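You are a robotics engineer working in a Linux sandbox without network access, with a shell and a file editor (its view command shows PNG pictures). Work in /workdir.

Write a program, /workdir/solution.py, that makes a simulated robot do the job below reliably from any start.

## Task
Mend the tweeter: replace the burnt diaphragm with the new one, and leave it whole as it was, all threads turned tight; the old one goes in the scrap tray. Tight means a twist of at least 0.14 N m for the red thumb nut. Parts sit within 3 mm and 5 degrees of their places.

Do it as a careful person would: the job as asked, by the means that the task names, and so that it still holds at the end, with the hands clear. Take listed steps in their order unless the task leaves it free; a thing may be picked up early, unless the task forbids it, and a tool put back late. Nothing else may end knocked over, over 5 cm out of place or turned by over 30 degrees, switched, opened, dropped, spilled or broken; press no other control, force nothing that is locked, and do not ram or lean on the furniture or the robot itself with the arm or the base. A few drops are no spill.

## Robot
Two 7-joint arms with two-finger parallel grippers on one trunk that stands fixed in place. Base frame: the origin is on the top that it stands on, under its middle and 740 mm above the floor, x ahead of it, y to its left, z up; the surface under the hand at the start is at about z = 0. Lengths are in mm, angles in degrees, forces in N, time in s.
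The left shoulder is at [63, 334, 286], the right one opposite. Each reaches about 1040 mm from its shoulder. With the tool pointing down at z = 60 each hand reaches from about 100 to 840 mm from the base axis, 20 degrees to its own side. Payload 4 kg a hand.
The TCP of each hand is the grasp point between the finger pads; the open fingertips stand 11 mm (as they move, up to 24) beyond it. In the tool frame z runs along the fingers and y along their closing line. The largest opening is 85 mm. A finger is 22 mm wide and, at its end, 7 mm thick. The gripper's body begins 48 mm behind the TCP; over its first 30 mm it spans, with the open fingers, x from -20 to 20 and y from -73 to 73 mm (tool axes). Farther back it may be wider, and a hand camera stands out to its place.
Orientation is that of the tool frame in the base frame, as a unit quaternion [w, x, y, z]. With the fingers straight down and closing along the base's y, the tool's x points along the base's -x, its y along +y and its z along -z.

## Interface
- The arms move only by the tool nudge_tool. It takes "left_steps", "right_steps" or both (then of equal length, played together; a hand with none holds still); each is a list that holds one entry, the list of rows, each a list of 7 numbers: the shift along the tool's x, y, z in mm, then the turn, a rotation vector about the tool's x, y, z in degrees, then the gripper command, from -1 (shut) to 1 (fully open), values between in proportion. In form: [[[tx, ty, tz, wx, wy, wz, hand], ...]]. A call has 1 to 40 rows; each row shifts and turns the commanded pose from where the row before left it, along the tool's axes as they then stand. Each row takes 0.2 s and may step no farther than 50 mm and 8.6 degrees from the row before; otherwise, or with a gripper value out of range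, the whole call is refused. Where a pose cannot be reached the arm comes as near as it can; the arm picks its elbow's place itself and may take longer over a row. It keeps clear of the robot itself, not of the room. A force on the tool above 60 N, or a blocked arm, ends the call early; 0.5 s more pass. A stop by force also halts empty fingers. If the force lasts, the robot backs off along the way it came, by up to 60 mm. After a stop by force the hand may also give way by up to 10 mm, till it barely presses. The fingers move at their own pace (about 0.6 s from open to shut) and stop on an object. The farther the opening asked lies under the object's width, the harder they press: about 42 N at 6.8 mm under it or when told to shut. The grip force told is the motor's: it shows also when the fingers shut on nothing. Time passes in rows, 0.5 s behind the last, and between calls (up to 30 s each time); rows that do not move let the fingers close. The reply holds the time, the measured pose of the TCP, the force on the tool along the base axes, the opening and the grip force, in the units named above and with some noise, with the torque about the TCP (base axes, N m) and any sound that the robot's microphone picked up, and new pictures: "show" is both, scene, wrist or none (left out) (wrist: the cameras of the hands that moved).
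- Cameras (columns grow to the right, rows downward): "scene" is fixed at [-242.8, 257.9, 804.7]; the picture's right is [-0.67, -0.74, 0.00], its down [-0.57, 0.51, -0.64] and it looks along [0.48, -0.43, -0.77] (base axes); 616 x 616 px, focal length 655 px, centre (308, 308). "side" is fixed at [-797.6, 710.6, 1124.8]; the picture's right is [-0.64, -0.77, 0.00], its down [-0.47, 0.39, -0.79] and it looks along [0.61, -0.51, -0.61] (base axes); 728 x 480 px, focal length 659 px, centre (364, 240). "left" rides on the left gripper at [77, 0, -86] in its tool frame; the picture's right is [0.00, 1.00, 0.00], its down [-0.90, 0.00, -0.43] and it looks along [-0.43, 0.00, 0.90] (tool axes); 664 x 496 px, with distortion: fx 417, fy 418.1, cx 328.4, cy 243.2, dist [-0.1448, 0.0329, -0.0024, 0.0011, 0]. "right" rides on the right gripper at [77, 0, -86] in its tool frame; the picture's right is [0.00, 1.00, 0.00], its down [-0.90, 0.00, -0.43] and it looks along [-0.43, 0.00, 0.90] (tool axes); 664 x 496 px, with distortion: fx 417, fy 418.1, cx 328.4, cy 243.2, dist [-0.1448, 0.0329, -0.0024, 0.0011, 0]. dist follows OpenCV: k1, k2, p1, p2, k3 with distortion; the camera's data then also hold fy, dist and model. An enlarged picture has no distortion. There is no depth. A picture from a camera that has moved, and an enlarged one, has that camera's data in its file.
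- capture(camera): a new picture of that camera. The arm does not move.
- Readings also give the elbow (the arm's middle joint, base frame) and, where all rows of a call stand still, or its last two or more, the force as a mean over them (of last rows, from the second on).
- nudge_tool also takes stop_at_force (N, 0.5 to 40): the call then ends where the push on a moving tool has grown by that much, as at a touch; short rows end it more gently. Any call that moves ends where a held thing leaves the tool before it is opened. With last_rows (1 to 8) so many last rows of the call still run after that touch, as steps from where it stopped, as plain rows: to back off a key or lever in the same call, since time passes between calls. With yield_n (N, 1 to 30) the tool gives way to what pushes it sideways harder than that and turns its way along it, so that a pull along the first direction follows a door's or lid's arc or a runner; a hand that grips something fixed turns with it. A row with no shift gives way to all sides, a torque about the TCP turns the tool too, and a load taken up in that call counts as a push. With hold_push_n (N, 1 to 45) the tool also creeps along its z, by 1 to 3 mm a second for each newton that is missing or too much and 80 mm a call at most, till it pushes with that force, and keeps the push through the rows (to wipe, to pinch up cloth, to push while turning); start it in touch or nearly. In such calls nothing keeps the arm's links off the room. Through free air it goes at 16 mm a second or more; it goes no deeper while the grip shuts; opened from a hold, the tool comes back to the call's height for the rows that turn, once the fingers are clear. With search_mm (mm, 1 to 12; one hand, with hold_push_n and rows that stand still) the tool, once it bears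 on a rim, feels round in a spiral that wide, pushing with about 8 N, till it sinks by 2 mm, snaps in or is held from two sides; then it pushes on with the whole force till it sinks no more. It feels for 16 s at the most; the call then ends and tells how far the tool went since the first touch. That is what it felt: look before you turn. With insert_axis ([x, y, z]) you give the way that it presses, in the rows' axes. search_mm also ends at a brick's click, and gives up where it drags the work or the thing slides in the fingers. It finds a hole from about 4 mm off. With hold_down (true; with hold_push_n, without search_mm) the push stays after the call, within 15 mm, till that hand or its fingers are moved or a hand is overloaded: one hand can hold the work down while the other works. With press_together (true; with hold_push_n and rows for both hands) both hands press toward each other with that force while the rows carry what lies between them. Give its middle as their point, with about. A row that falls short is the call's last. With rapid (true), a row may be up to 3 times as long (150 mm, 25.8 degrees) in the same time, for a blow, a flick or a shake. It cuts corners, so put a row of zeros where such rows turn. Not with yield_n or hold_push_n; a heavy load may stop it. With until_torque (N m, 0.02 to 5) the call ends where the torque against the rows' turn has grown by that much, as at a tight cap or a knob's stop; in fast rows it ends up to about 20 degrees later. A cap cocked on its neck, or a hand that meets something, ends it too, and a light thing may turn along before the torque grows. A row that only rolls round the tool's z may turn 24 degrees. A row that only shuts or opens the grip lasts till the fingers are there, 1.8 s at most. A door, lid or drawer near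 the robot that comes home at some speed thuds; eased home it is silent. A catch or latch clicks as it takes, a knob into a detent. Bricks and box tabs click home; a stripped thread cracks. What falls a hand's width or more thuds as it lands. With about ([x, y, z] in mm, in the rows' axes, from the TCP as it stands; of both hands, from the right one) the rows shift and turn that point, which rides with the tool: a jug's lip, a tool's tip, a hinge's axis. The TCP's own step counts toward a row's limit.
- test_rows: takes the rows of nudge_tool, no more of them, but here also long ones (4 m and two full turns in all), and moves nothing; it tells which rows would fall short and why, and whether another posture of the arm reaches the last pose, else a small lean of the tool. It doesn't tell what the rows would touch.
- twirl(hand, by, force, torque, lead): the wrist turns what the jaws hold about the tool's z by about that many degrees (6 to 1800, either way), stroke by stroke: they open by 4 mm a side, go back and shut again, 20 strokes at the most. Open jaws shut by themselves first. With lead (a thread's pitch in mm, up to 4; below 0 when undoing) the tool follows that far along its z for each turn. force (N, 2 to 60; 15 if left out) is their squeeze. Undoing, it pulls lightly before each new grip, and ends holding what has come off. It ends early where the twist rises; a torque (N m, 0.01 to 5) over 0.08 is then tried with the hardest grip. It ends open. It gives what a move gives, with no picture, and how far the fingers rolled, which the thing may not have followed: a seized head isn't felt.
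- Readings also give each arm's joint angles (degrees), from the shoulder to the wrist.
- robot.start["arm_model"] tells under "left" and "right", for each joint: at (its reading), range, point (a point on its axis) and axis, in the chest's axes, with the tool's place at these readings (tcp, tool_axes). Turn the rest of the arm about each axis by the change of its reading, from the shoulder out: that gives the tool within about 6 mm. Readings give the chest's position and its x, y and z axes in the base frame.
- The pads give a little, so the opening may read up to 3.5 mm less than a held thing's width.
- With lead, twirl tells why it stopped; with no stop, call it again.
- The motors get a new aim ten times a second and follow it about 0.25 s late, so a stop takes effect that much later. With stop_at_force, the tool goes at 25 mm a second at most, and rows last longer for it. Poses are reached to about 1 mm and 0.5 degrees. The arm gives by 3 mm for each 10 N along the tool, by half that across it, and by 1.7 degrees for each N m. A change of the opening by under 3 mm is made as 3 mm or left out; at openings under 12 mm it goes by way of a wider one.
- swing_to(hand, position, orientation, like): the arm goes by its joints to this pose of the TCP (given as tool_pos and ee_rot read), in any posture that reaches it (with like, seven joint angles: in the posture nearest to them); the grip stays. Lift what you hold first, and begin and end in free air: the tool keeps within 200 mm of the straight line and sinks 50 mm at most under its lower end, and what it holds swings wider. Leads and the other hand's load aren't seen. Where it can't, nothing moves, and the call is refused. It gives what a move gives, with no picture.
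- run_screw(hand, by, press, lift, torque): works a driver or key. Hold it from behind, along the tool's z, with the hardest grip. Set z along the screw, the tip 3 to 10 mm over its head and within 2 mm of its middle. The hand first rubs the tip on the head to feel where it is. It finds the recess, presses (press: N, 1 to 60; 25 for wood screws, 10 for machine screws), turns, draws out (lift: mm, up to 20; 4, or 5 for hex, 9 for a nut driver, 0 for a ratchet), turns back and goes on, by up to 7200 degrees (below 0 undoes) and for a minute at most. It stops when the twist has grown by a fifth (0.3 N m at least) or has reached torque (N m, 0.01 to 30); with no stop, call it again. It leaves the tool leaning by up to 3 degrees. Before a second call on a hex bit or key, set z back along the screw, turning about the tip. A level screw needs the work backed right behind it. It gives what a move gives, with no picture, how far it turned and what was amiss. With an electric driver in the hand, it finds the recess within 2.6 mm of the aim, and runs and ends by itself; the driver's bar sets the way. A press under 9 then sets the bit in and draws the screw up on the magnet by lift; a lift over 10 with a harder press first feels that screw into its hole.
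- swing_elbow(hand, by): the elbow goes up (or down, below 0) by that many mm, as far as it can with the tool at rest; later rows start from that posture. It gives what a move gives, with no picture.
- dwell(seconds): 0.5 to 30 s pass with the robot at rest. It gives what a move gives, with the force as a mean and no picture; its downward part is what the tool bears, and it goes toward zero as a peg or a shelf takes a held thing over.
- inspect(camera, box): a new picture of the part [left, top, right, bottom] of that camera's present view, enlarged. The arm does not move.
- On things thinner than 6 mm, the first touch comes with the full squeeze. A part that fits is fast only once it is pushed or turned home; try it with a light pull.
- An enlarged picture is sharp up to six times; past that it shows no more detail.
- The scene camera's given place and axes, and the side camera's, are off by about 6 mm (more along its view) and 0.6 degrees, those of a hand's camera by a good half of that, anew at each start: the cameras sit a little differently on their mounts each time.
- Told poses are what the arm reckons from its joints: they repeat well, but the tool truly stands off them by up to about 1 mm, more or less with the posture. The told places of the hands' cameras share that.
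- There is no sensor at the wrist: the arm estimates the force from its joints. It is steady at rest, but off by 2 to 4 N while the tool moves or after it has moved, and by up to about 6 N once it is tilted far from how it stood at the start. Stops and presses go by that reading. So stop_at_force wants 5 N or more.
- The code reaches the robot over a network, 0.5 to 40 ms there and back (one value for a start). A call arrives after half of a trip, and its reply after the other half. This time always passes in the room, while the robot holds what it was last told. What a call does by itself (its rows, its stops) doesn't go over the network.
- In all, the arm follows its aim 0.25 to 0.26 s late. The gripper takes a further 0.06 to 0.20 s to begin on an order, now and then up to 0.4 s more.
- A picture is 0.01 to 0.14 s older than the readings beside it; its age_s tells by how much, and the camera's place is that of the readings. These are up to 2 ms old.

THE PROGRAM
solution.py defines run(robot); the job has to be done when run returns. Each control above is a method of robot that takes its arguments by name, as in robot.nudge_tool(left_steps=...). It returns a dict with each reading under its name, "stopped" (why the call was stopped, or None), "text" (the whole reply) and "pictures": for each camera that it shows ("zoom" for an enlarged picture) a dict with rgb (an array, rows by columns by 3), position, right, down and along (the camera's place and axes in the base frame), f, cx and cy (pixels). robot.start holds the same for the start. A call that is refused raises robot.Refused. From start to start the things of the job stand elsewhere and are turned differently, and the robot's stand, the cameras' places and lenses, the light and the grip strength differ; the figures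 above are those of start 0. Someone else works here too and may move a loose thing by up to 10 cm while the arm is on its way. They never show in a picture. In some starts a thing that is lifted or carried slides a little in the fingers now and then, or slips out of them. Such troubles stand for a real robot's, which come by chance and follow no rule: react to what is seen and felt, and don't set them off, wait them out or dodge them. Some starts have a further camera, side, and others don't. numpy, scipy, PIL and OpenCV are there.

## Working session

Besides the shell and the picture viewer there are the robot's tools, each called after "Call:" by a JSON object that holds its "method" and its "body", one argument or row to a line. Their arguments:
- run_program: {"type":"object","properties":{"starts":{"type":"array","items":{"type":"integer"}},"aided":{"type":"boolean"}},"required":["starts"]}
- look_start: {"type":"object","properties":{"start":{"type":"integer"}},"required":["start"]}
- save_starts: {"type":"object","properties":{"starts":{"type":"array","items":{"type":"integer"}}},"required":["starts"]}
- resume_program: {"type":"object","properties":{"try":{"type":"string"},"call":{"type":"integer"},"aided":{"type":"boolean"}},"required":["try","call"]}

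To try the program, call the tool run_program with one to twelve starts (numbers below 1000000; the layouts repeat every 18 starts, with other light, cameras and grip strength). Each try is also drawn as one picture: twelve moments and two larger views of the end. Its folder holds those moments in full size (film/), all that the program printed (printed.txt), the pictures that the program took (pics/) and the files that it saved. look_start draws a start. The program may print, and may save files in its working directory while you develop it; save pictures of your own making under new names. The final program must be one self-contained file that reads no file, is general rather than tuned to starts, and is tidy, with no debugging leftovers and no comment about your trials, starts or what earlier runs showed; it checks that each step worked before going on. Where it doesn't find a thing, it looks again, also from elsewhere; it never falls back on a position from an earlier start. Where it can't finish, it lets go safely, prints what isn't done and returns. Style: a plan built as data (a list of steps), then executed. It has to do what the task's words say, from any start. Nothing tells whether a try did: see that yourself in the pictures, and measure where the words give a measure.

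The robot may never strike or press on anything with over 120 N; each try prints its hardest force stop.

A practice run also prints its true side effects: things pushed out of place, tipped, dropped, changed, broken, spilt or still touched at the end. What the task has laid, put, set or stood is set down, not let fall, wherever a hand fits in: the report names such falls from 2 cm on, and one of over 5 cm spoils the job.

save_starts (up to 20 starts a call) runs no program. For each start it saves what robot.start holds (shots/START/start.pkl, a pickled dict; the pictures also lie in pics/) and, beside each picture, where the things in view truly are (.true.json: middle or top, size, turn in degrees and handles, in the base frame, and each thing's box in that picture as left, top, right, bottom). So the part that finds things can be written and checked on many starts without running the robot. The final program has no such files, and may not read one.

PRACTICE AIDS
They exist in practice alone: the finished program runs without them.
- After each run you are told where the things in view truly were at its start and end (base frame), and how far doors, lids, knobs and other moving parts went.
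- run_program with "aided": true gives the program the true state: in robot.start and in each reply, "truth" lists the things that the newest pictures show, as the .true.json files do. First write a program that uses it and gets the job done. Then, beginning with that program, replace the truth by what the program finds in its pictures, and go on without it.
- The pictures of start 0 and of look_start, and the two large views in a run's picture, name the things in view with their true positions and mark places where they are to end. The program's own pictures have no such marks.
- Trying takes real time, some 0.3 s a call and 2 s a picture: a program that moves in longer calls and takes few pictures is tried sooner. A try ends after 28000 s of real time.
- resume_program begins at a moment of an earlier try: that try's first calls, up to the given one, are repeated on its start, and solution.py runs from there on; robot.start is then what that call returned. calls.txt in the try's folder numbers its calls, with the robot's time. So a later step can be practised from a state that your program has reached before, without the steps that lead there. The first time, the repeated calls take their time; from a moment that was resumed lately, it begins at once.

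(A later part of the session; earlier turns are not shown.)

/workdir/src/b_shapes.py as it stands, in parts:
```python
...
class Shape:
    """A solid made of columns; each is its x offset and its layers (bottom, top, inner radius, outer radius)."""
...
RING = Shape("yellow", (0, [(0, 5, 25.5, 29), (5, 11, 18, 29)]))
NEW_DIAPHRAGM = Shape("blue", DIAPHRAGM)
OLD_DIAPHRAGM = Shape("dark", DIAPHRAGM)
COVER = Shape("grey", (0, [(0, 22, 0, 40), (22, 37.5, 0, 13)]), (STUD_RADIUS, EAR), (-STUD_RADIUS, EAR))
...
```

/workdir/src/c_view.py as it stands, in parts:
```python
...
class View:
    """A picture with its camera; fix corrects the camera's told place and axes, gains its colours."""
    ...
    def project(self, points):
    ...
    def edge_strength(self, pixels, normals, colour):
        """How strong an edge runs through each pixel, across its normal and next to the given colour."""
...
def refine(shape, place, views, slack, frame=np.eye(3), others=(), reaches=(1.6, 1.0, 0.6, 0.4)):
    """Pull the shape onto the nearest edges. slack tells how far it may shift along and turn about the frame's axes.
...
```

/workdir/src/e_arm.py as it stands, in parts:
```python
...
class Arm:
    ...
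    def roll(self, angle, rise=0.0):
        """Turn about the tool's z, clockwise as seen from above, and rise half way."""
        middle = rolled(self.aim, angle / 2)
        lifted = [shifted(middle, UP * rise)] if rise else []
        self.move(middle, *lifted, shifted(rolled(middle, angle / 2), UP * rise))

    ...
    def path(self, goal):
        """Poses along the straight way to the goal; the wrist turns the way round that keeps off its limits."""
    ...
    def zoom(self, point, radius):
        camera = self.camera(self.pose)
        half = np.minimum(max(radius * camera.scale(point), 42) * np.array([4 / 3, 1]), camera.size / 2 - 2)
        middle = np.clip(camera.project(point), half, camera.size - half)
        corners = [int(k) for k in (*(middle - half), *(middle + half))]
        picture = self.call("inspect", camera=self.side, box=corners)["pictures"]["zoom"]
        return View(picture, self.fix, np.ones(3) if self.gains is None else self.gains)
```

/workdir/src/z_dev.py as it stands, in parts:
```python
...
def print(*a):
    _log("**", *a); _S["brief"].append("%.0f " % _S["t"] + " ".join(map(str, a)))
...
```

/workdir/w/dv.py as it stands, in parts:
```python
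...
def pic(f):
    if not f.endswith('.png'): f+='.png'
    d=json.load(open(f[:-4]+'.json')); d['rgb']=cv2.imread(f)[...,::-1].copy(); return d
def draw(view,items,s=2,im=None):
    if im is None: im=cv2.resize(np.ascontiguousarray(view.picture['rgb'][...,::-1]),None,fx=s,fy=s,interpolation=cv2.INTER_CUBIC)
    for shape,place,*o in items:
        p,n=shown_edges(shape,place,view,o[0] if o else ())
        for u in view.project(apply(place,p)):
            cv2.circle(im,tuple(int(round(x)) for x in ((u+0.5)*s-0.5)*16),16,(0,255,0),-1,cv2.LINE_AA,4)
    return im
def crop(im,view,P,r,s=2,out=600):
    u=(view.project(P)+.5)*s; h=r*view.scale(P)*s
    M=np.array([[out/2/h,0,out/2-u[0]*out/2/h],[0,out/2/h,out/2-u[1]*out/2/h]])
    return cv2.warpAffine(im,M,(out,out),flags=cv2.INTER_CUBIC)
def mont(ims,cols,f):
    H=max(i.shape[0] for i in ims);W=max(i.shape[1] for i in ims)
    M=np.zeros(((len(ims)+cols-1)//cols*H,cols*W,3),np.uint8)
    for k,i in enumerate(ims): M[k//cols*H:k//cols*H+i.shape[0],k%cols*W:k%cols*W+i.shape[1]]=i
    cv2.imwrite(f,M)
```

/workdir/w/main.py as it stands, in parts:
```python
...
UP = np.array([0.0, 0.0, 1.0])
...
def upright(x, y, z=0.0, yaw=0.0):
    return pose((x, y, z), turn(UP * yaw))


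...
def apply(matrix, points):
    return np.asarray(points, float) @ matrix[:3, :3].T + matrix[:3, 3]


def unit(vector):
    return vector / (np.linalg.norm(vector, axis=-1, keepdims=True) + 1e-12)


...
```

```bash
cd /workdir; grep -v "^.*    nudge\|    pic\|travel" runs/010_start0/log.txt | cut -c1-170 | head -85; ls runs/010_start1/pics | head -80 | tr '\n' ' '; cat w/dv.py
```

```text
   0.0 #0 ** 1. find the tweeter
   0.0 #2   spot_tweeter [('0.72', [168.0, -113.0, 0.0], 66), ('0.24', [153.0, -98.0, 0.0], 66), ('0.21', [417.0, 118.0, 0.0], 132)]
   0.0 #2   spot_tweeter [('0.48', [165.0, -92.0, 0.0], 66), ('0.24', [180.0, -107.0, 0.0], 66), ('0.14', [405.0, -116.0, 0.0], 108)]
  10.1 #4     swing r 0 [210.2, -589.9, 450.1] F [-0.3, 0.0, 0.7] g 85.1 0.1 q [-50, -2, 9, 82, 0, 100, 0]  
  18.4 #6     swing l 0 [332.2, 203.2, 380.0] F [-0.3, -1.0, 0.2] g 85.1 0.0 q [28, -2, 3, 95, 0, 87, 0]  
  21.9 #8   spot_tweeter [('0.52', [177.0, -104.0, 0.0], 66), ('0.15', [426.0, -140.0, 0.0], 102)]
  22.8 #11   refine NUT_PAIR [177.31, -102.81, 6.95] yaw 65.8 tilt 0.0 match 0.91
  22.8 #11   calib [-0.01, -0.02, 6.88, -0.01, 0.0, -0.0] [177.26, -102.74, 0.0] yaw 65.8 tilt 0.0 miss 0.1
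  26.2 #14   refine NUT_PAIR [176.71, -102.58, -0.48] yaw 65.7 tilt 0.0 match 0.90
  26.2 #14   calib [-0.01, 0.68, 6.82, -0.08, 0.16, 0.01] [176.07, -101.92, 0.0] yaw 65.8 tilt 0.0 miss 0.2
  29.4 #17   refine NUT_PAIR [173.31, -99.35, 0.36] yaw 65.7 tilt 0.0 match 0.92
  29.4 #17   calib [3.31, 0.69, 6.97, -0.09, 0.17, 0.01] [172.79, -102.72, 0.0] yaw 65.8 tilt 0.0 miss 0.4
  34.9 #20   refine NUT_PAIR [173.02, -102.9, 0.06] yaw 65.7 tilt 0.0 match 0.88
  34.9 #20   calib [3.49, 0.59, 6.94, -0.09, 0.14, 0.01] [172.85, -102.85, 0.0] yaw 65.8 tilt 0.0 miss 0.4
  34.9 #21 ** 2. find the scrap tray and the new diaphragm
  34.9 #23   spot_tray [('1.19', [198.0, 133.0, 0.0], 60)]
  34.9 #23   spot_tray [('1.15', [186.0, 136.0, 0.0], 152)]
  42.8 #25   spot_tray [('1.37', [207.0, 139.0, 0.0], 64)]
  42.8 #27   spot_part [('0.95', [207.0, -386.0, 0.0], 0), ('0.41', [60.0, -557.0, 0.0], 0), ('0.34', [96.0, -767.0, 0.0], 0)]
  42.8 #27   spot_part [('0.84', [168.0, -329.0, 66.0], 0), ('0.46', [36.0, -494.0, 66.0], 0), ('0.35', [66.0, -677.0, 66.0], 0)]
  42.8 #27   spot_part [('0.48', [216.0, -362.0, 0.0], 0), ('0.36', [282.0, -776.0, 0.0], 0), ('0.32', [81.0, -539.0, 0.0], 0)]
  42.8 #27   spot_part [('0.46', [156.0, -299.0, 66.0], 0), ('0.39', [30.0, -467.0, 66.0], 0), ('0.34', [213.0, -695.0, 66.0], 0)]
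  48.9 #29   spot_part [('0.94', [213.0, -371.0, 0.0], 0), ('0.46', [150.0, -572.0, 0.0], 0), ('0.32', [9.0, -557.0, 0.0], 0)]
  48.9 #29   spot_part [('0.50', [213.0, -368.0, 66.0], 0), ('0.38', [147.0, -530.0, 66.0], 0), ('0.37', [66.0, -518.0, 66.0], 0)]
  48.9 #29 ** 3. take off the first nut
  48.9 #29  >reach_for first nut
  52.9 #30  >measure first nut [192.97, -58.17, 78.0] yaw 65.8 tilt 0.0
  52.9 #31   refine NUT [192.77, -57.86, 78.0] yaw 65.8 tilt 0.0 match 0.98
  52.9 #31       TRUE red thumb nut [153.0, -147.0, 85.0] -114.0 0 [78.0, 91.0]
  52.9 #31       TRUE red thumb nut [192.0, -58.0, 85.0] -114.0 0 [78.0, 91.0]
  56.9 #36   ends (-160, 160)
 133.8 #64   pull False
 144.2 #69   pull True
 145.1 #70  >set_aside
 151.3 #73   lower 0.00
 153.5 #75 ** 4. take off the second nut
 153.5 #75  >reach_for second nut
 156.2 #76  >measure second nut [152.53, -147.22, 78.0] yaw 65.8 tilt 0.0
 156.2 #77   refine NUT [153.1, -147.67, 78.0] yaw 65.8 tilt 0.0 match 0.99
 156.2 #77       TRUE red thumb nut [153.0, -147.0, 85.0] -114.0 0 [78.0, 91.0]
 156.2 #77       TRUE red thumb nut [178.0, -1.0, 7.0] -33.0 0 [0.0, 13.0]
 160.2 #82   ends (-160, 160)
 241.1 #110   pull False
 251.7 #115   pull True
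 252.6 #116  >set_aside
 259.3 #119   lower 0.00
 261.6 #121 ** 5. take off the cover
 261.6 #121  >reach_for cover
 264.0 #122  >measure cover [173.22, -102.99, 56.0] yaw 65.8 tilt 0.0
 264.0 #123   refine COVER [173.01, -102.72, 56.0] yaw 65.8 tilt 0.0 match 0.68
 264.0 #123       TRUE tweeter cover [173.0, -103.0, 75.0] -114.0 0 [56.0, 94.0]
 270.0 #127  >set_aside
 277.4 #130   lower 0.10
 279.4 #132 ** 6. take off the clamp ring
 279.4 #132  >reach_for clamp ring
 281.7 #133  >measure clamp ring [173.01, -102.72, 61.0] yaw 65.8 tilt 0.0
 281.7 #134   refine RING [173.01, -102.98, 60.99] yaw 65.8 tilt 0.0 match 0.85
 281.7 #134       TRUE clamp ring [173.0, -103.0, 67.0] -114.0 0 [61.0, 72.0]
 286.8 #138  >set_aside
 293.3 #141   lower -0.31
 295.5 #143 ** 7. put the burnt diaphragm in the scrap tray
 295.5 #143  >reach_for burnt diaphragm
 298.1 #144  >measure burnt diaphragm [173.01, -102.98, 49.0] yaw 65.8 tilt 0.0
 298.1 #145   refine OLD_DIAPHRAGM [172.76, -103.48, 49.0] yaw 65.8 tilt 0.0 match 0.51
 298.1 #145       TRUE burnt diaphragm [173.0, -103.0, 59.0] -114.0 0 [49.0, 68.0]
 307.3 #151   spot_tray [('0.96', [207.0, 139.0, 0.0], 64)]
 314.3 #154   lower -0.30
 316.5 #156  >measure burnt diaphragm [213.38, 121.51, 4.0] yaw 127.6 tilt 0.0
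 316.5 #157   refine OLD_DIAPHRAGM [214.59, 121.62, 4.0] yaw 127.6 tilt 0.0 match 0.46
 316.5 #157       TRUE burnt diaphragm [213.0, 122.0, 14.0] -52.0 0 [4.0, 23.0]
 316.5 #157 **   the burnt diaphragm is not where it was put
 318.7 #159  >find burnt diaphragm
 321.6 #161   spot_part [('0.68', [219.0, 121.0, 0.0], 0), ('0.55', [-12.0, 139.0, 0.0], 0), ('0.54', [288.0, 355.0, 0.0], 0)]
 321.6 #161   spot_part [('0.65', [222.0, 112.0, 66.0], 0), ('0.58', [12.0, 142.0, 66.0], 0), ('0.56', [69.0, 22.0, 66.0], 0)]
 321.6 #161  >examine burnt diaphragm [213.38, 121.51, 4.0] yaw 127.6 tilt 0.0
 328.2 #165   lying OLD_DIAPHRAGM from [217. 117.  22.] [213.75, 121.54, 2.17] yaw 0.4 tilt 0.8 match 0.82
 328.2 #165       TRUE burnt diaphragm [213.0, 122.0, 14.0] -52.0 0 [4.0, 23.0]
 337.2 #167   spot_tray [('1.14', [207.0, 139.0, 0.0], 64)]
 337.2 #167 ** 8. seat the new diaphragm
 337.2 #167  >pick_upright new diaphragm
 337.2 #167  >reach_for new diaphragm
 337.2 #167  >find new diaphragm
 342.9 #169   spot_part [('0.97', [213.0, -371.0, 0.0], 0), ('0.44', [150.0, -581.0, 0.0], 0), ('0.43', [-30.0, -629.0, 0.0], 0)]
 342.9 #169   spot_part [('0.51', [213.0, -365.0, 66.0], 0), ('0.41', [156.0, -539.0, 66.0], 0), ('0.35', [6.0, -581.0, 66.0], 0)]
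 342.9 #169  >examine new diaphragm [213.0, -371.0, 0.0] yaw 0.0 tilt 0.0
000_left.json 000_left.png 000_right.json 000_right.png 000_scene.json 000_scene.png 000_side.json 000_side.png 001_scene.json 001_scene.png 002_side.json 002_side.png 010_left.json 010_left.png 012_left.json 012_left.png 013_zoom.json 013_zoom.png 014_left.json 014_left.png 017_zoom.json 017_zoom.png 018_left.json 018_left.png 021_zoom.json 021_zoom.png 022_left.json 022_left.png 025_zoom.json 025_zoom.png 026_left.json 026_left.png 027_scene.json 027_scene.png 028_side.json 028_side.png 031_left.json 031_left.png 032_scene.json 032_scene.png 033_side.json 033_side.png 035_left.json 035_left.png 038_zoom.json 038_zoom.png 099_zoom.json 099_zoom.png 153_zoom.json 153_zoom.png 166_zoom.json 166_zoom.png 178_zoom.json 178_zoom.png 184_left.json 184_left.png 191_zoom.json 191_zoom.png 195_left.json 195_left.png 197_zoom.json 197_zoom.png 199_zoom.json 199_zoom.png 202_left.json 202_left.png 204_left.json 204_left.png 206_zoom.json 206_zoom.png 208_zoom.json 208_zoom.png 210_zoom.json 210_zoom.png 217_zoom.json 217_zoom.png 218_zoom.json 218_zoom.png 229_zoom.json 229_zoom.png import sys,json,glob,os,pickle
import numpy as np,cv2
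np.set_printoptions(precision=2,suppress=True,linewidth=200)
src=''.join(open(f).read() for f in sorted(glob.glob('/workdir/src/[a-y]_*.py')))
open('/workdir/w/main.py','w').write(src)
sys.path.insert(0,'/workdir/w')
from main import *
def pic(f):
    if not f.endswith('.png'): f+='.png'
    d=json.load(open(f[:-4]+'.json')); d['rgb']=cv2.imread(f)[...,::-1].copy(); return d
def draw(view,items,s=2,im=None):
    if im is None: im=cv2.resize(np.ascontiguousarray(view.picture['rgb'][...,::-1]),None,fx=s,fy=s,interpolation=cv2.INTER_CUBIC)
    for shape,place,*o in items:
        p,n=shown_edges(shape,place,view,o[0] if o else ())
        for u in view.project(apply(place,p)):
            cv2.circle(im,tuple(int(round(x)) for x in ((u+0.5)*s-0.5)*16),16,(0,255,0),-1,cv2.LINE_AA,4)
    return im
def crop(im,view,P,r,s=2,out=600):
    u=(view.project(P)+.5)*s; h=r*view.scale(P)*s
    M=np.array([[out/2/h,0,out/2-u[0]*out/2/h],[0,out/2/h,out/2-u[1]*out/2/h]])
    return cv2.warpAffine(im,M,(out,out),flags=cv2.INTER_CUBIC)
def mont(ims,cols,f):
    H=max(i.shape[0] for i in ims);W=max(i.shape[1] for i in ims)
    M=np.zeros(((len(ims)+cols-1)//cols*H,cols*W,3),np.uint8)
    for k,i in enumerate(ims): M[k//cols*H:k//cols*H+i.shape[0],k%cols*W:k%cols*W+i.shape[1]]=i
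    cv2.imwrite(f,M)
```

```bash
cd /workdir; tail -45 runs/010_start0/log.txt | cut -c1-260 | head -30; ls runs/010_start0/pics | grep png | tail -24 | tr '\n' ' '; python3 - <<'E'
import sys; sys.path.insert(0,'w')
from dv import *
fs=sorted(glob.glob('runs/010_start0/pics/*zoom.png'))[-11:]
print(fs)
mont([cv2.resize(cv2.imread(f),(400,300)) for f in fs],4,'w/a.png')
E
```

```text
 427.7 #214   refine NEW_DIAPHRAGM [212.37, -370.1, 5.71] yaw 0.2 tilt 2.9 match 0.58
 427.7 #214       TRUE new diaphragm [213.0, -371.0, 18.0] -137.0 0 [8.0, 27.0]
 429.9 #215     nudge l 8 [213.6, -369.1, 44.7] F [0.3, 0.9, -0.9] g 66.0 0.0 q [76, 68, -4, 40, 2, 68, 0]  
 430.8 #216     nudge l 2 [212.9, -370.1, 36.9] F [0.1, 1.2, -1.1] g 66.0 0.0 q [76, 68, -4, 40, 2, 67, 0]  
 432.4 #217     nudge l 1 [212.9, -370.1, 38.3] F [0.3, 0.6, -1.3] g 49.9 33.2 q [76, 68, -4, 40, 2, 67, 0]  
 433.3 #218     nudge l 2 [212.7, -369.9, 48.1] F [-0.1, 0.4, -0.7] g 49.9 32.8 q [76, 67, -4, 40, 2, 68, 0]  
 433.3 #218  >set_aside
 433.3 #218   travel [  78.4 -168.7   75.6] twist -20 lean 8
 435.3 #219     nudge l 15 [184.3, -327.0, 82.5] F [-0.2, 0.6, -1.3] g 49.9 33.6 q [77, 57, -4, 57, 2, 61, 4]  ["left hand out of reach, approached as far as the arm can: row 5 (row 5: the arm would meet the robot's body; short by 9.0 mm and 1.0 degrees)"]
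 435.3 #219 **   the left arm did not get there: out of reach
 436.2 #220     nudge l 2 [184.2, -326.5, 93.1] F [-0.6, 0.4, -2.7] g 49.9 33.0 q [77, 56, -4, 56, 2, 62, 4]  
 436.2 #220  >set_aside
 436.2 #220   travel [  78.4 -168.7   75.6] twist -20 lean 8
 437.7 #221     nudge l 12 [184.6, -326.4, 126.1] F [-0.4, -0.6, -0.7] g 49.9 33.4 q [77, 54, -4, 54, 2, 67, 4]  ["left hand out of reach, approached as far as the arm can: row 3 (row 3: the arm would meet the robot's body; short by 21.0 mm and 2.0 degrees)"]
 437.7 #221 **   the left arm did not get there: out of reach
 438.7 #222     nudge l 2 [184.2, -326.3, 136.8] F [-0.4, 1.0, -1.9] g 49.9 32.7 q [77, 54, -4, 53, 2, 68, 4]  
 438.7 #222  >set_aside
 438.7 #222   travel [  78.4 -168.7   75.6] twist -20 lean 8
 440.0 #223     nudge l 13 [184.5, -326.2, 152.9] F [-0.8, 0.8, -1.5] g 49.9 33.0 q [77, 53, -4, 52, 2, 70, 4]  ['left hand out of reach, approached as far as the arm can: row 2 (row 2: the arm would meet the other arm; short by 18.0 mm and 0.0 degrees)']
 440.0 #223 **   the left arm did not get there: out of reach
 440.7 #224     nudge l 2 [184.5, -326.2, 153.9] F [-0.9, 0.1, -1.2] g 49.9 33.1 q [77, 53, -4, 51, 2, 70, 4]  ['left hand out of reach, approached as far as the arm can: row 1 (row 1: the arm would meet the other arm; short by 5.0 mm and 0.0 degrees)']
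 440.7 #224 **   the left arm did not get there: out of reach
 440.7 #224  >pick_upright new diaphragm
 440.7 #224  >reach_for new diaphragm
 440.7 #224   travel [ 184.6 -327.5  197.1] twist 30 lean 3
 442.2 #225     nudge l 9 [184.5, -326.3, 154.0] F [-0.9, 0.2, -1.3] g 66.0 0.0 q [77, 53, -4, 51, 2, 70, 4]  ['left hand out of reach, approached as far as the arm can: row 1 (row 1: the arm would meet the other arm; short by 16.0 mm and 0.0 degrees)', 'heard
 442.2 #225 **   the left arm did not get there: out of reach
 443.1 #226     nudge l 2 [184.4, -326.3, 158.4] F [0.2, 1.0, -2.1] g 66.0 0.1 q [77, 53, -4, 51, 2, 71, 4]  ['left hand out of reach, approached as far as the arm can: row 2 (row 2: the arm would meet the other arm; short by 6.0 mm and 0.0 degrees)']
 443.1 #226 **   the left arm did not get there: out of reach
 443.9 #227     nudge l 2 [184.4, -326.3, 158.5] F [0.3, 1.1, -2.0] g 66.0 0.1 q [77, 53, -4, 51, 2, 71, 4]  ['left hand out of reach, approached as far as the arm can: row 1 (row 1: the arm would meet the other arm; short by 6.0 mm and 0.0 degrees)']
192_zoom.png 196_left.png 198_zoom.png 200_zoom.png 203_left.png 205_left.png 210_left.png 215_left.png 218_zoom.png 220_zoom.png 222_zoom.png 224_zoom.png 227_zoom.png 229_left.png 231_zoom.png 233_zoom.png 236_zoom.png 238_left.png 243_left.png 245_zoom.png 247_zoom.png 250_zoom.png 252_zoom.png 254_zoom.png ['runs/010_start0/pics/222_zoom.png', 'runs/010_start0/pics/224_zoom.png', 'runs/010_start0/pics/227_zoom.png', 'runs/010_start0/pics/231_zoom.png', 'runs/010_start0/pics/233_zoom.png', 'runs/010_start0/pics/236_zoom.png', 'runs/010_start0/pics/245_zoom.png', 'runs/010_start0/pics/247_zoom.png', 'runs/010_start0/pics/250_zoom.png', 'runs/010_start0/pics/252_zoom.png', 'runs/010_start0/pics/254_zoom.png']
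```

View /workdir/w/a.png

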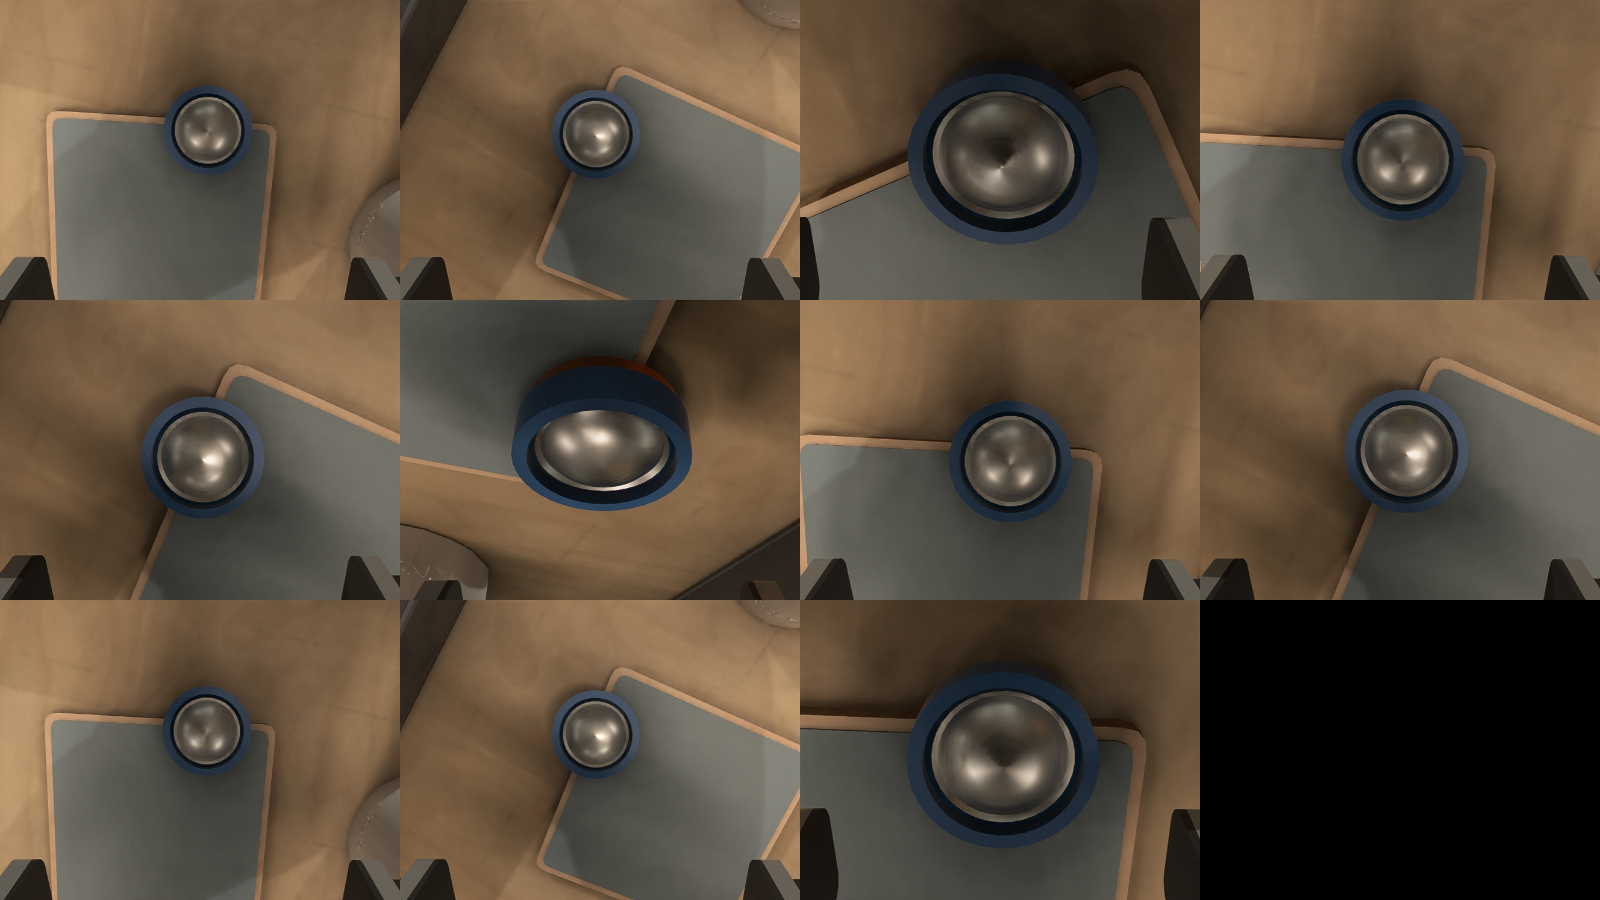

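View /workdir/runs/010_start0/film.png

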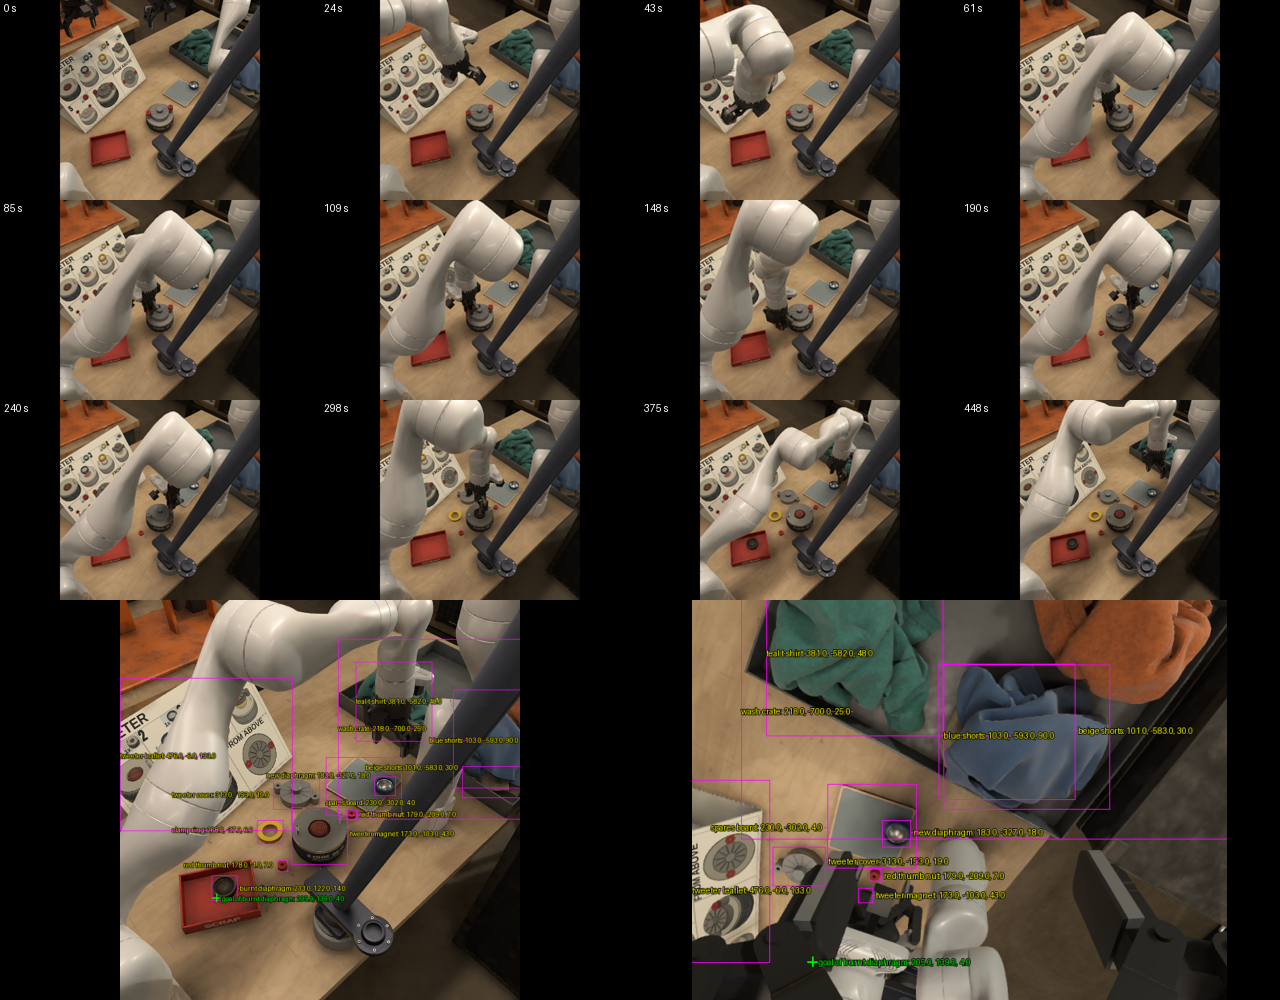

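```bash
cd /workdir; grep -n "pic inspect" runs/010_start1/log.txt | awk '{print NR, $2,$3}' | tr '\n' ';'; echo; ls runs/010_start1/pics/*zoom.png | awk -F/ '{printf "%d:%s ", NR, substr($4,1,3)}'; python3 - <<'E'
import sys; sys.path.insert(0,'w')
from dv import *
fs=sorted(glob.glob('runs/010_start1/pics/*zoom.png'))
mont([cv2.putText(cv2.resize(cv2.imread(f),(200,150)),os.path.basename(f)[:3],(2,14),0,.5,(0,255,0),1) for f in fs],8,'w/a.png')
E
```

```text
1 21.6 #11;2 24.7 #14;3 28.0 #17;4 33.5 #20;5 48.2 #31;6 161.8 #77;7 277.5 #123;8 296.1 #134;9 313.1 #145;10 331.5 #157;11 339.7 #163;12 342.7 #165;13 358.0 #171;14 361.0 #173;15 367.3 #175;16 377.1 #181;17 377.1 #182;18 389.0 #192;19 392.0 #194;20 397.2 #198;21 405.3 #204;22 405.3 #205;23 417.2 #215;24 420.2 #217;25 425.3 #221;26 433.5 #227;27 433.5 #228;28 445.8 #238;29 448.8 #240;30 452.1 #242;31 460.9 #248;32 460.9 #249;33 472.8 #259;34 475.8 #261;35 478.9 #263;36 488.2 #269;37 488.2 #270;38 502.7 #279;39 502.7 #280;40 516.1 #289;41 516.1 #290;42 531.9 #300;43 534.9 #302;44 538.3 #304;45 553.2 #315;46 566.9 #324;47 566.9 #325;48 691.7 #367;49 694.7 #369;50 697.8 #371;51 712.4 #382;52 726.4 #391;53 726.4 #392;54 880.7 #434;55 883.7 #436;
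1:013 2:017 3:021 4:025 5:038 6:099 7:153 8:166 9:178 10:191 11:197 12:199 13:206 14:208 15:210 16:217 17:218 18:229 19:231 20:235 21:241 22:242 23:253 24:255 25:259 26:266 27:267 28:277 29:279 30:281 31:288 32:289 33:299 34:301 35:303 36:310 37:311 38:320 39:321 40:331 41:332 42:342 43:345 44:347 45:358 46:368 47:369 48:414 49:416 50:418 51:430 52:439 53:440 54:485 55:487 
```

View /workdir/w/a.png

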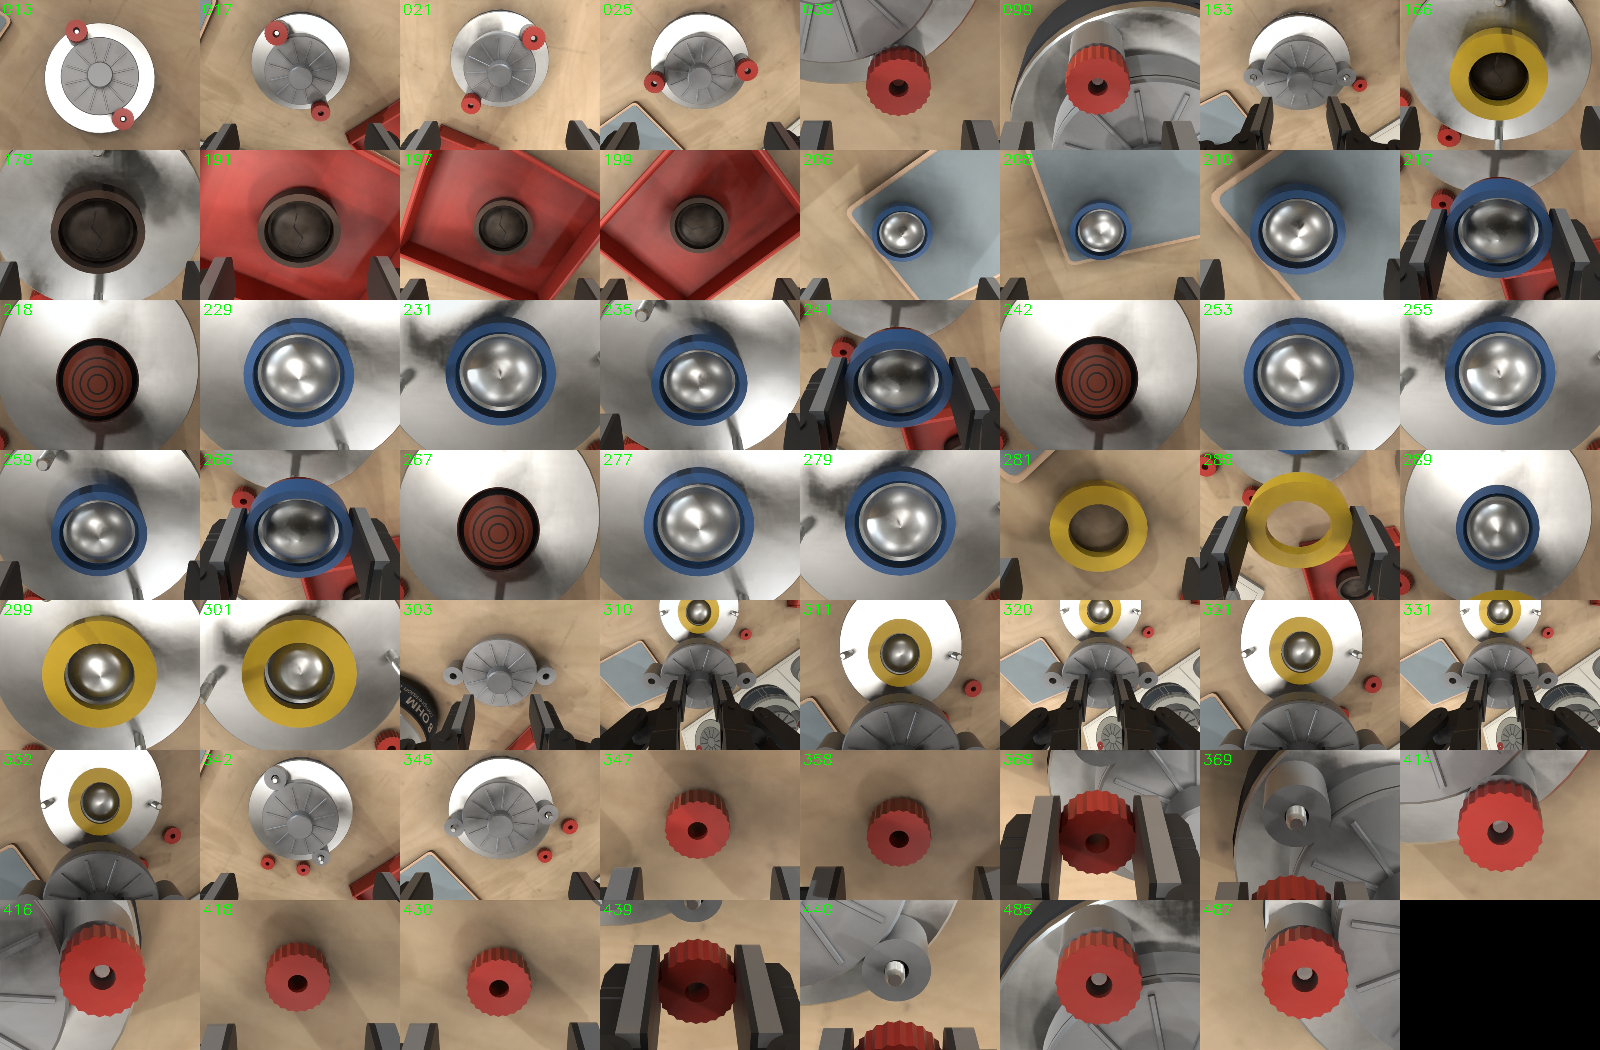

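```bash
cd /workdir; cat > w/t6.py <<'E'
import sys; sys.path.insert(0,'w')
from dv import *
fix=np.array([-1.69, -0.56, 2.79, 0.19, 0.3, 0.05])
def V(n): return View(pic(f'runs/010_start1/pics/{n}_zoom'),fix)
ims=[]
for n,sh,pl in [(229,NEW_DIAPHRAGM,upright(371.5,-168.95,49)),(235,NEW_DIAPHRAGM,upright(371.5,-168.95,49)),(178,OLD_DIAPHRAGM,upright(372,-169.5,49)),(217,NEW_DIAPHRAGM,upright(328.8,-147.6,99)),(310,COVER,upright(401.43, -117.65, 128.9,150.6)),(153,COVER,upright(371.79, -168.8, 56.0,150.1))]:
    v=V(n); im=draw(v,[(sh,pl)],2); ims.append(crop(im,v,apply(pl,UP*12),sh.radius+6,2,600))
mont(ims,3,'w/a.png')
E
python3 w/t6.py
```

```text
(no output)
```

View /workdir/w/a.png

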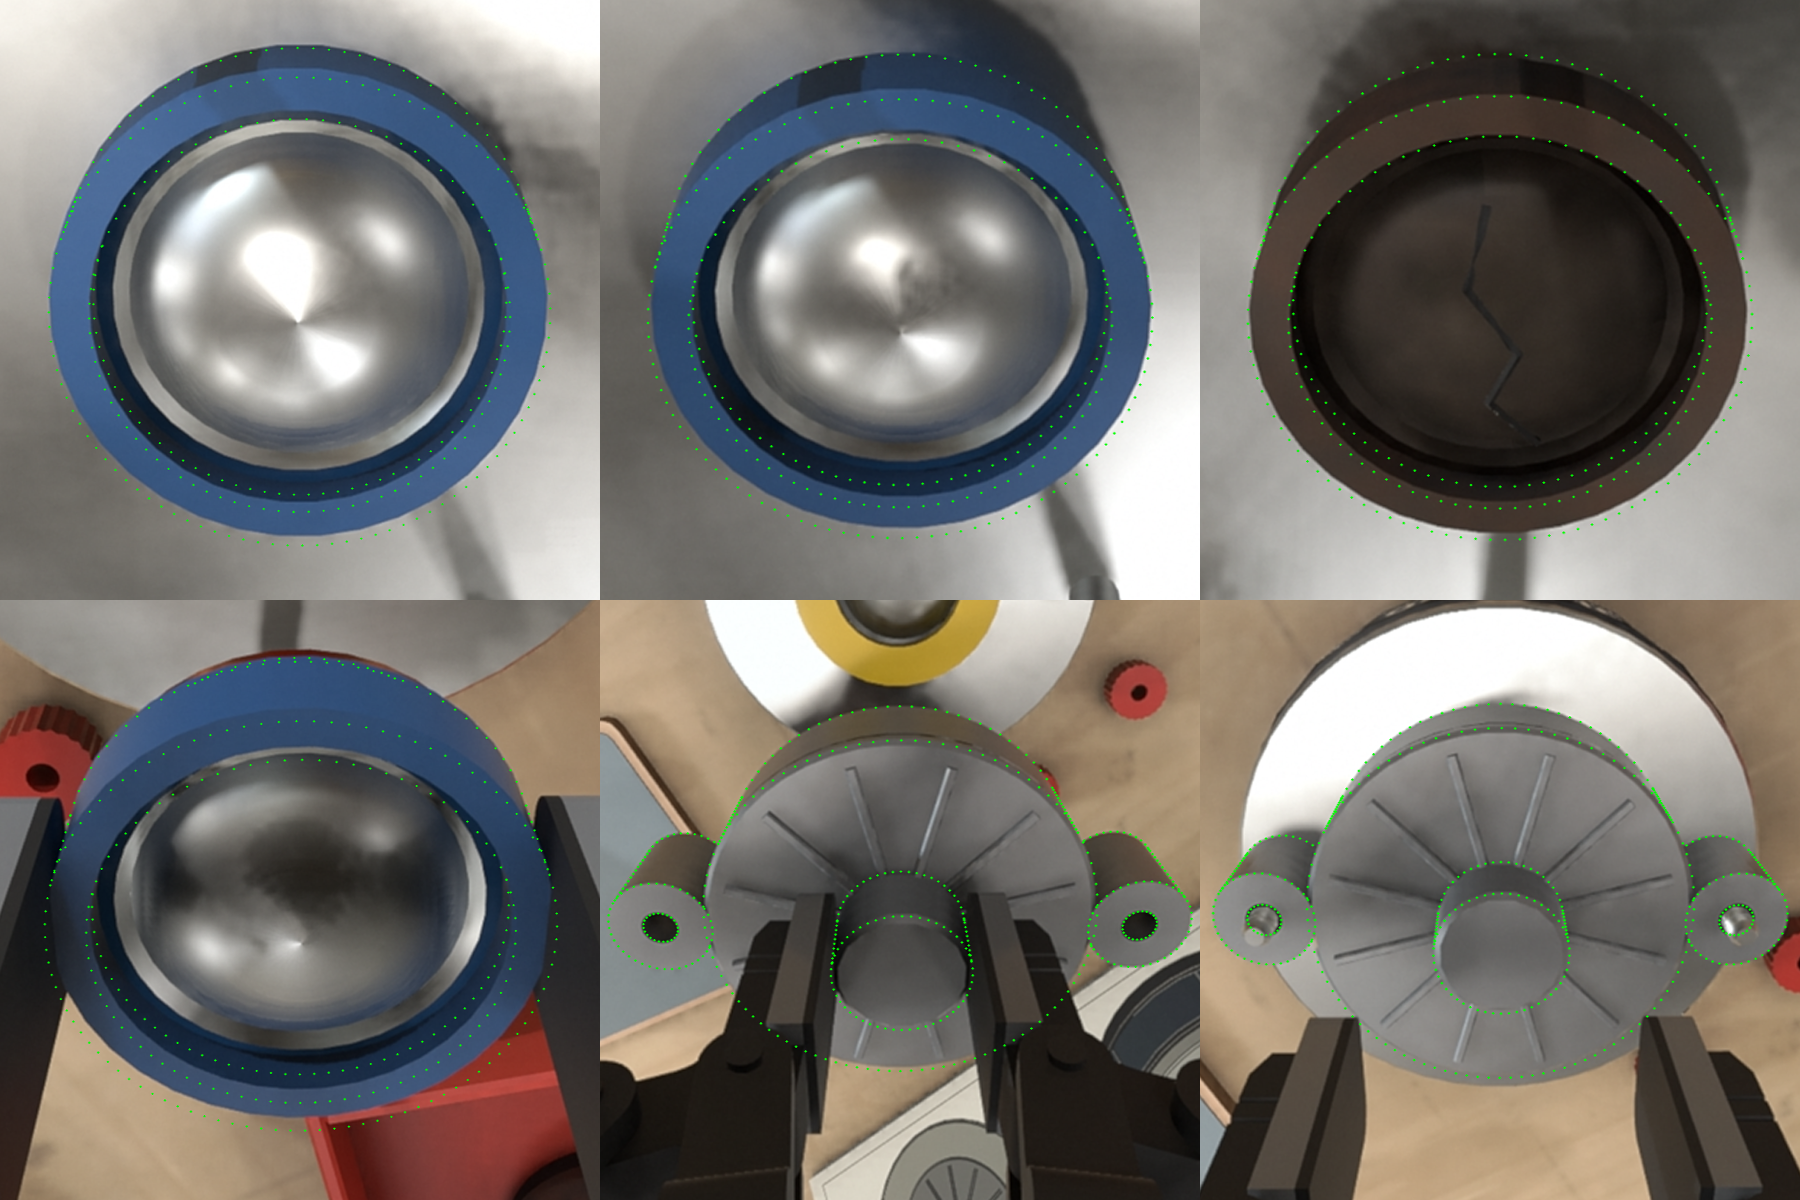

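```bash
cd /workdir; cat > w/t7.py <<'E'
import sys; sys.path.insert(0,'w')
from dv import *
fix=np.array([-1.69, -0.56, 2.79, 0.19, 0.3, 0.05])
def V(n): return View(pic(f'runs/010_start1/pics/{n}_zoom'),fix)
def scan(vs,place,rs,zs,name):
    a=np.linspace(0,2*np.pi,120,endpoint=False); S=np.zeros((len(rs),len(zs)))
    for v in vs:
        for i,r in enumerate(rs):
            for j,z in enumerate(zs):
                p=apply(place,np.c_[r*np.cos(a),r*np.sin(a),0*a+z]); u=v.project(p); t=unit(np.roll(u,-1,0)-np.roll(u,1,0)); n=np.c_[-t[:,1],t[:,0]]
                s=v.edge_strength(u[None],n[None],'any'); S[i,j]+=(s/(s+2.4)).mean()/len(vs)
    from scipy.ndimage import maximum_filter
    pk=np.argwhere((S==maximum_filter(S,(7,9)))&(S>0.15))
    print(name,sorted([(round(S[i,j],2),round(rs[i],1),round(zs[j],1)) for i,j in pk],reverse=True)[:12])
D=Shape('blue',(0,[(0,7,21,22),(7,12,0,25),(12,17,21,25)]))
for ns in [(229,231,235),(277,279)]:
    vs=[V(n) for n in ns]; pl,m=refine(D,upright(371.7,-169,49),vs,(3,3,.01,.01,.01,0)); print(pl[:3,3],m)
    scan(vs,pl,np.arange(15,26,.15),np.arange(5,20,.25),'new')
vs=[V(n) for n in (342,345,153)]; pl,m=refine(COVER,upright(372.4,-169.25,56,150.7),vs[:2],(3,3,.01,.01,.01,3)); print(pl[:3,3],m)
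scan(vs[:2],pl,np.arange(37,42,.15),np.arange(-1,24,.25),'cover'); scan(vs[:2],pl,np.arange(11,15,.15),np.arange(20,40,.25),'cover')
vs=[V(n) for n in (299,301)]; pl,m=refine(RING,upright(372.2,-169.2,61),vs,(3,3,.01,.01,.01,0)); print(pl[:3,3],m)
scan(vs,pl,np.arange(16,31,.15),np.arange(-1,14,.25),'ring')
E
python3 w/t7.py | sed 's/np.float64//g'; python3 - <<'E'
import json,glob,numpy as np
for s in range(18):
    d={}
    for f in glob.glob(f'/workdir/shots/{s}/pics/*.true.json'):
        j=json.load(open(f)); 
        for t in (j if isinstance(j,list) else j.get('things',j.get('truth'))): d[t['name']]=np.array(t.get('centre',t.get('top',t.get('middle'))))
    o=[]
    for k in ('tweeter magnet','scrap tray','new diaphragm'):
        p=d[k][:2]; o.append('%s L%3.0f R%3.0f P%3.0f'%(str(p).ljust(14),np.hypot(*(p-(60,330))),np.hypot(*(p-(60,-330))),np.hypot(*p)))
    print('%2d'%s,' | '.join(o))
E
```

```text
[ 371.66 -169.06   49.  ] 0.9486581096849475
new [((0.78), (19.1), (13.5)), ((0.7), (25.1), (17.0)), ((0.64), (21.0), (17.0)), ((0.55), (17.6), (12.2)), ((0.44), (18.3), (10.2)), ((0.38), (25.2), (8.0)), ((0.38), (16.7), (18.8)), ((0.35), (24.6), (5.0)), ((0.35), (16.1), (6.2)), ((0.34), (17.1), (6.0)), ((0.33), (15.0), (12.8)), ((0.3), (22.5), (5.8))]
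[ 371.84 -168.99   49.  ] 0.9458041958041958
new [((0.79), (19.1), (13.5)), ((0.7), (25.1), (17.2)), ((0.65), (21.0), (17.2)), ((0.57), (17.4), (12.5)), ((0.53), (18.3), (15.8)), ((0.46), (18.3), (10.5)), ((0.4), (25.2), (8.2)), ((0.38), (20.4), (14.5)), ((0.38), (17.3), (6.5)), ((0.37), (16.5), (8.5)), ((0.36), (24.8), (5.2)), ((0.36), (16.4), (19.8))]
[ 372.44 -169.48   56.  ] 0.7513751375137514
cover [((0.5), (40.0), (21.0)), ((0.42), (38.9), (22.8)), ((0.28), (41.6), (16.0)), ((0.28), (40.4), (5.2)), ((0.27), (40.6), (7.8)), ((0.27), (40.1), (2.0))]
cover [((0.46), (11.6), (37.5)), ((0.34), (12.5), (35.2)), ((0.22), (14.8), (30.2)), ((0.2), (13.0), (23.8))]
[ 372.11 -169.39   61.  ] 0.9303201506591338
ring [((0.81), (17.9), (10.8)), ((0.79), (29.0), (10.8)), ((0.62), (17.2), (7.0)), ((0.46), (16.3), (4.0)), ((0.31), (29.2), (1.0)), ((0.3), (18.4), (-1.0))]
 0 [ 172. -103.]  L447 R253 P200 | [205. 139.]    L240 R491 P248 | [ 213. -371.]  L718 R158 P428
 1 [ 371. -168.]  L587 R351 P407 | [ 136. -124.]  L460 R220 P184 | [605. -75.]    L679 R602 P610
 2 [396. -60.]    L515 R431 P401 | [ 176. -116.]  L461 R243 P211 | [635. -45.]    L686 R642 P637
 3 [ 409. -186.]  L623 R378 P449 | [ 146. -101.]  L439 R245 P178 | [ 568. -106.]  L669 R555 P578
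 4 [ 212. -113.]  L468 R265 P240 | [267. 125.]    L291 R500 P295 | [ 309. -389.]  L761 R256 P497
 5 [457. -64.]    L559 R478 P461 | [ 167. -122.]  L464 R234 P207 | [660. -24.]    L697 R674 P660
 6 [190. -61.]    L412 R299 P200 | [183. 170.]    L202 R515 P250 | [ 297. -334.]  L705 R237 P447
 7 [ 173. -149.]  L492 R213 P228 | [264. 143.]    L277 R515 P300 | [ 189. -396.]  L737 R145 P439
 8 [170. -95.]    L439 R259 P195 | [230. 129.]    L263 R489 P264 | [ 316. -264.]  L647 R264 P412
 9 [197. -17.]    L373 R342 P198 | [202. 163.]    L219 R513 P260 | [ 239. -302.]  L657 R181 P385
10 [ 213. -110.]  L466 R268 P240 | [277. 136.]    L291 R514 P309 | [ 328. -268.]  L655 R275 P424
11 [429. -95.]    L563 R437 P439 | [232. -83.]    L447 R301 P246 | [598. -71.]    L671 R597 P602
12 [ 234. -159.]  L519 R244 P283 | [277. 154.]    L279 R530 P317 | [ 237. -382.]  L734 R184 P450
13 [479. -47.]    L564 R506 P481 | [ 188. -107.]  L455 R257 P216 | [ 716. -148.]  L812 R681 P731
14 [177. -23.]    L372 R329 P178 | [251. 144.]    L267 R511 P289 | [ 286. -308.]  L677 R227 P420
15 [418. -41.]    L516 R460 P420 | [ 187. -113.]  L461 R251 P218 | [614. -20.]    L655 R635 P614
16 [205. -34.]    L392 R330 P208 | [265. 170.]    L260 R540 P315 | [ 320. -255.]  L640 R271 P409
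17 [ 423. -221.]  L660 R379 P477 | [232. -82.]    L446 R302 P246 | [638. -52.]    L693 R641 P640
```

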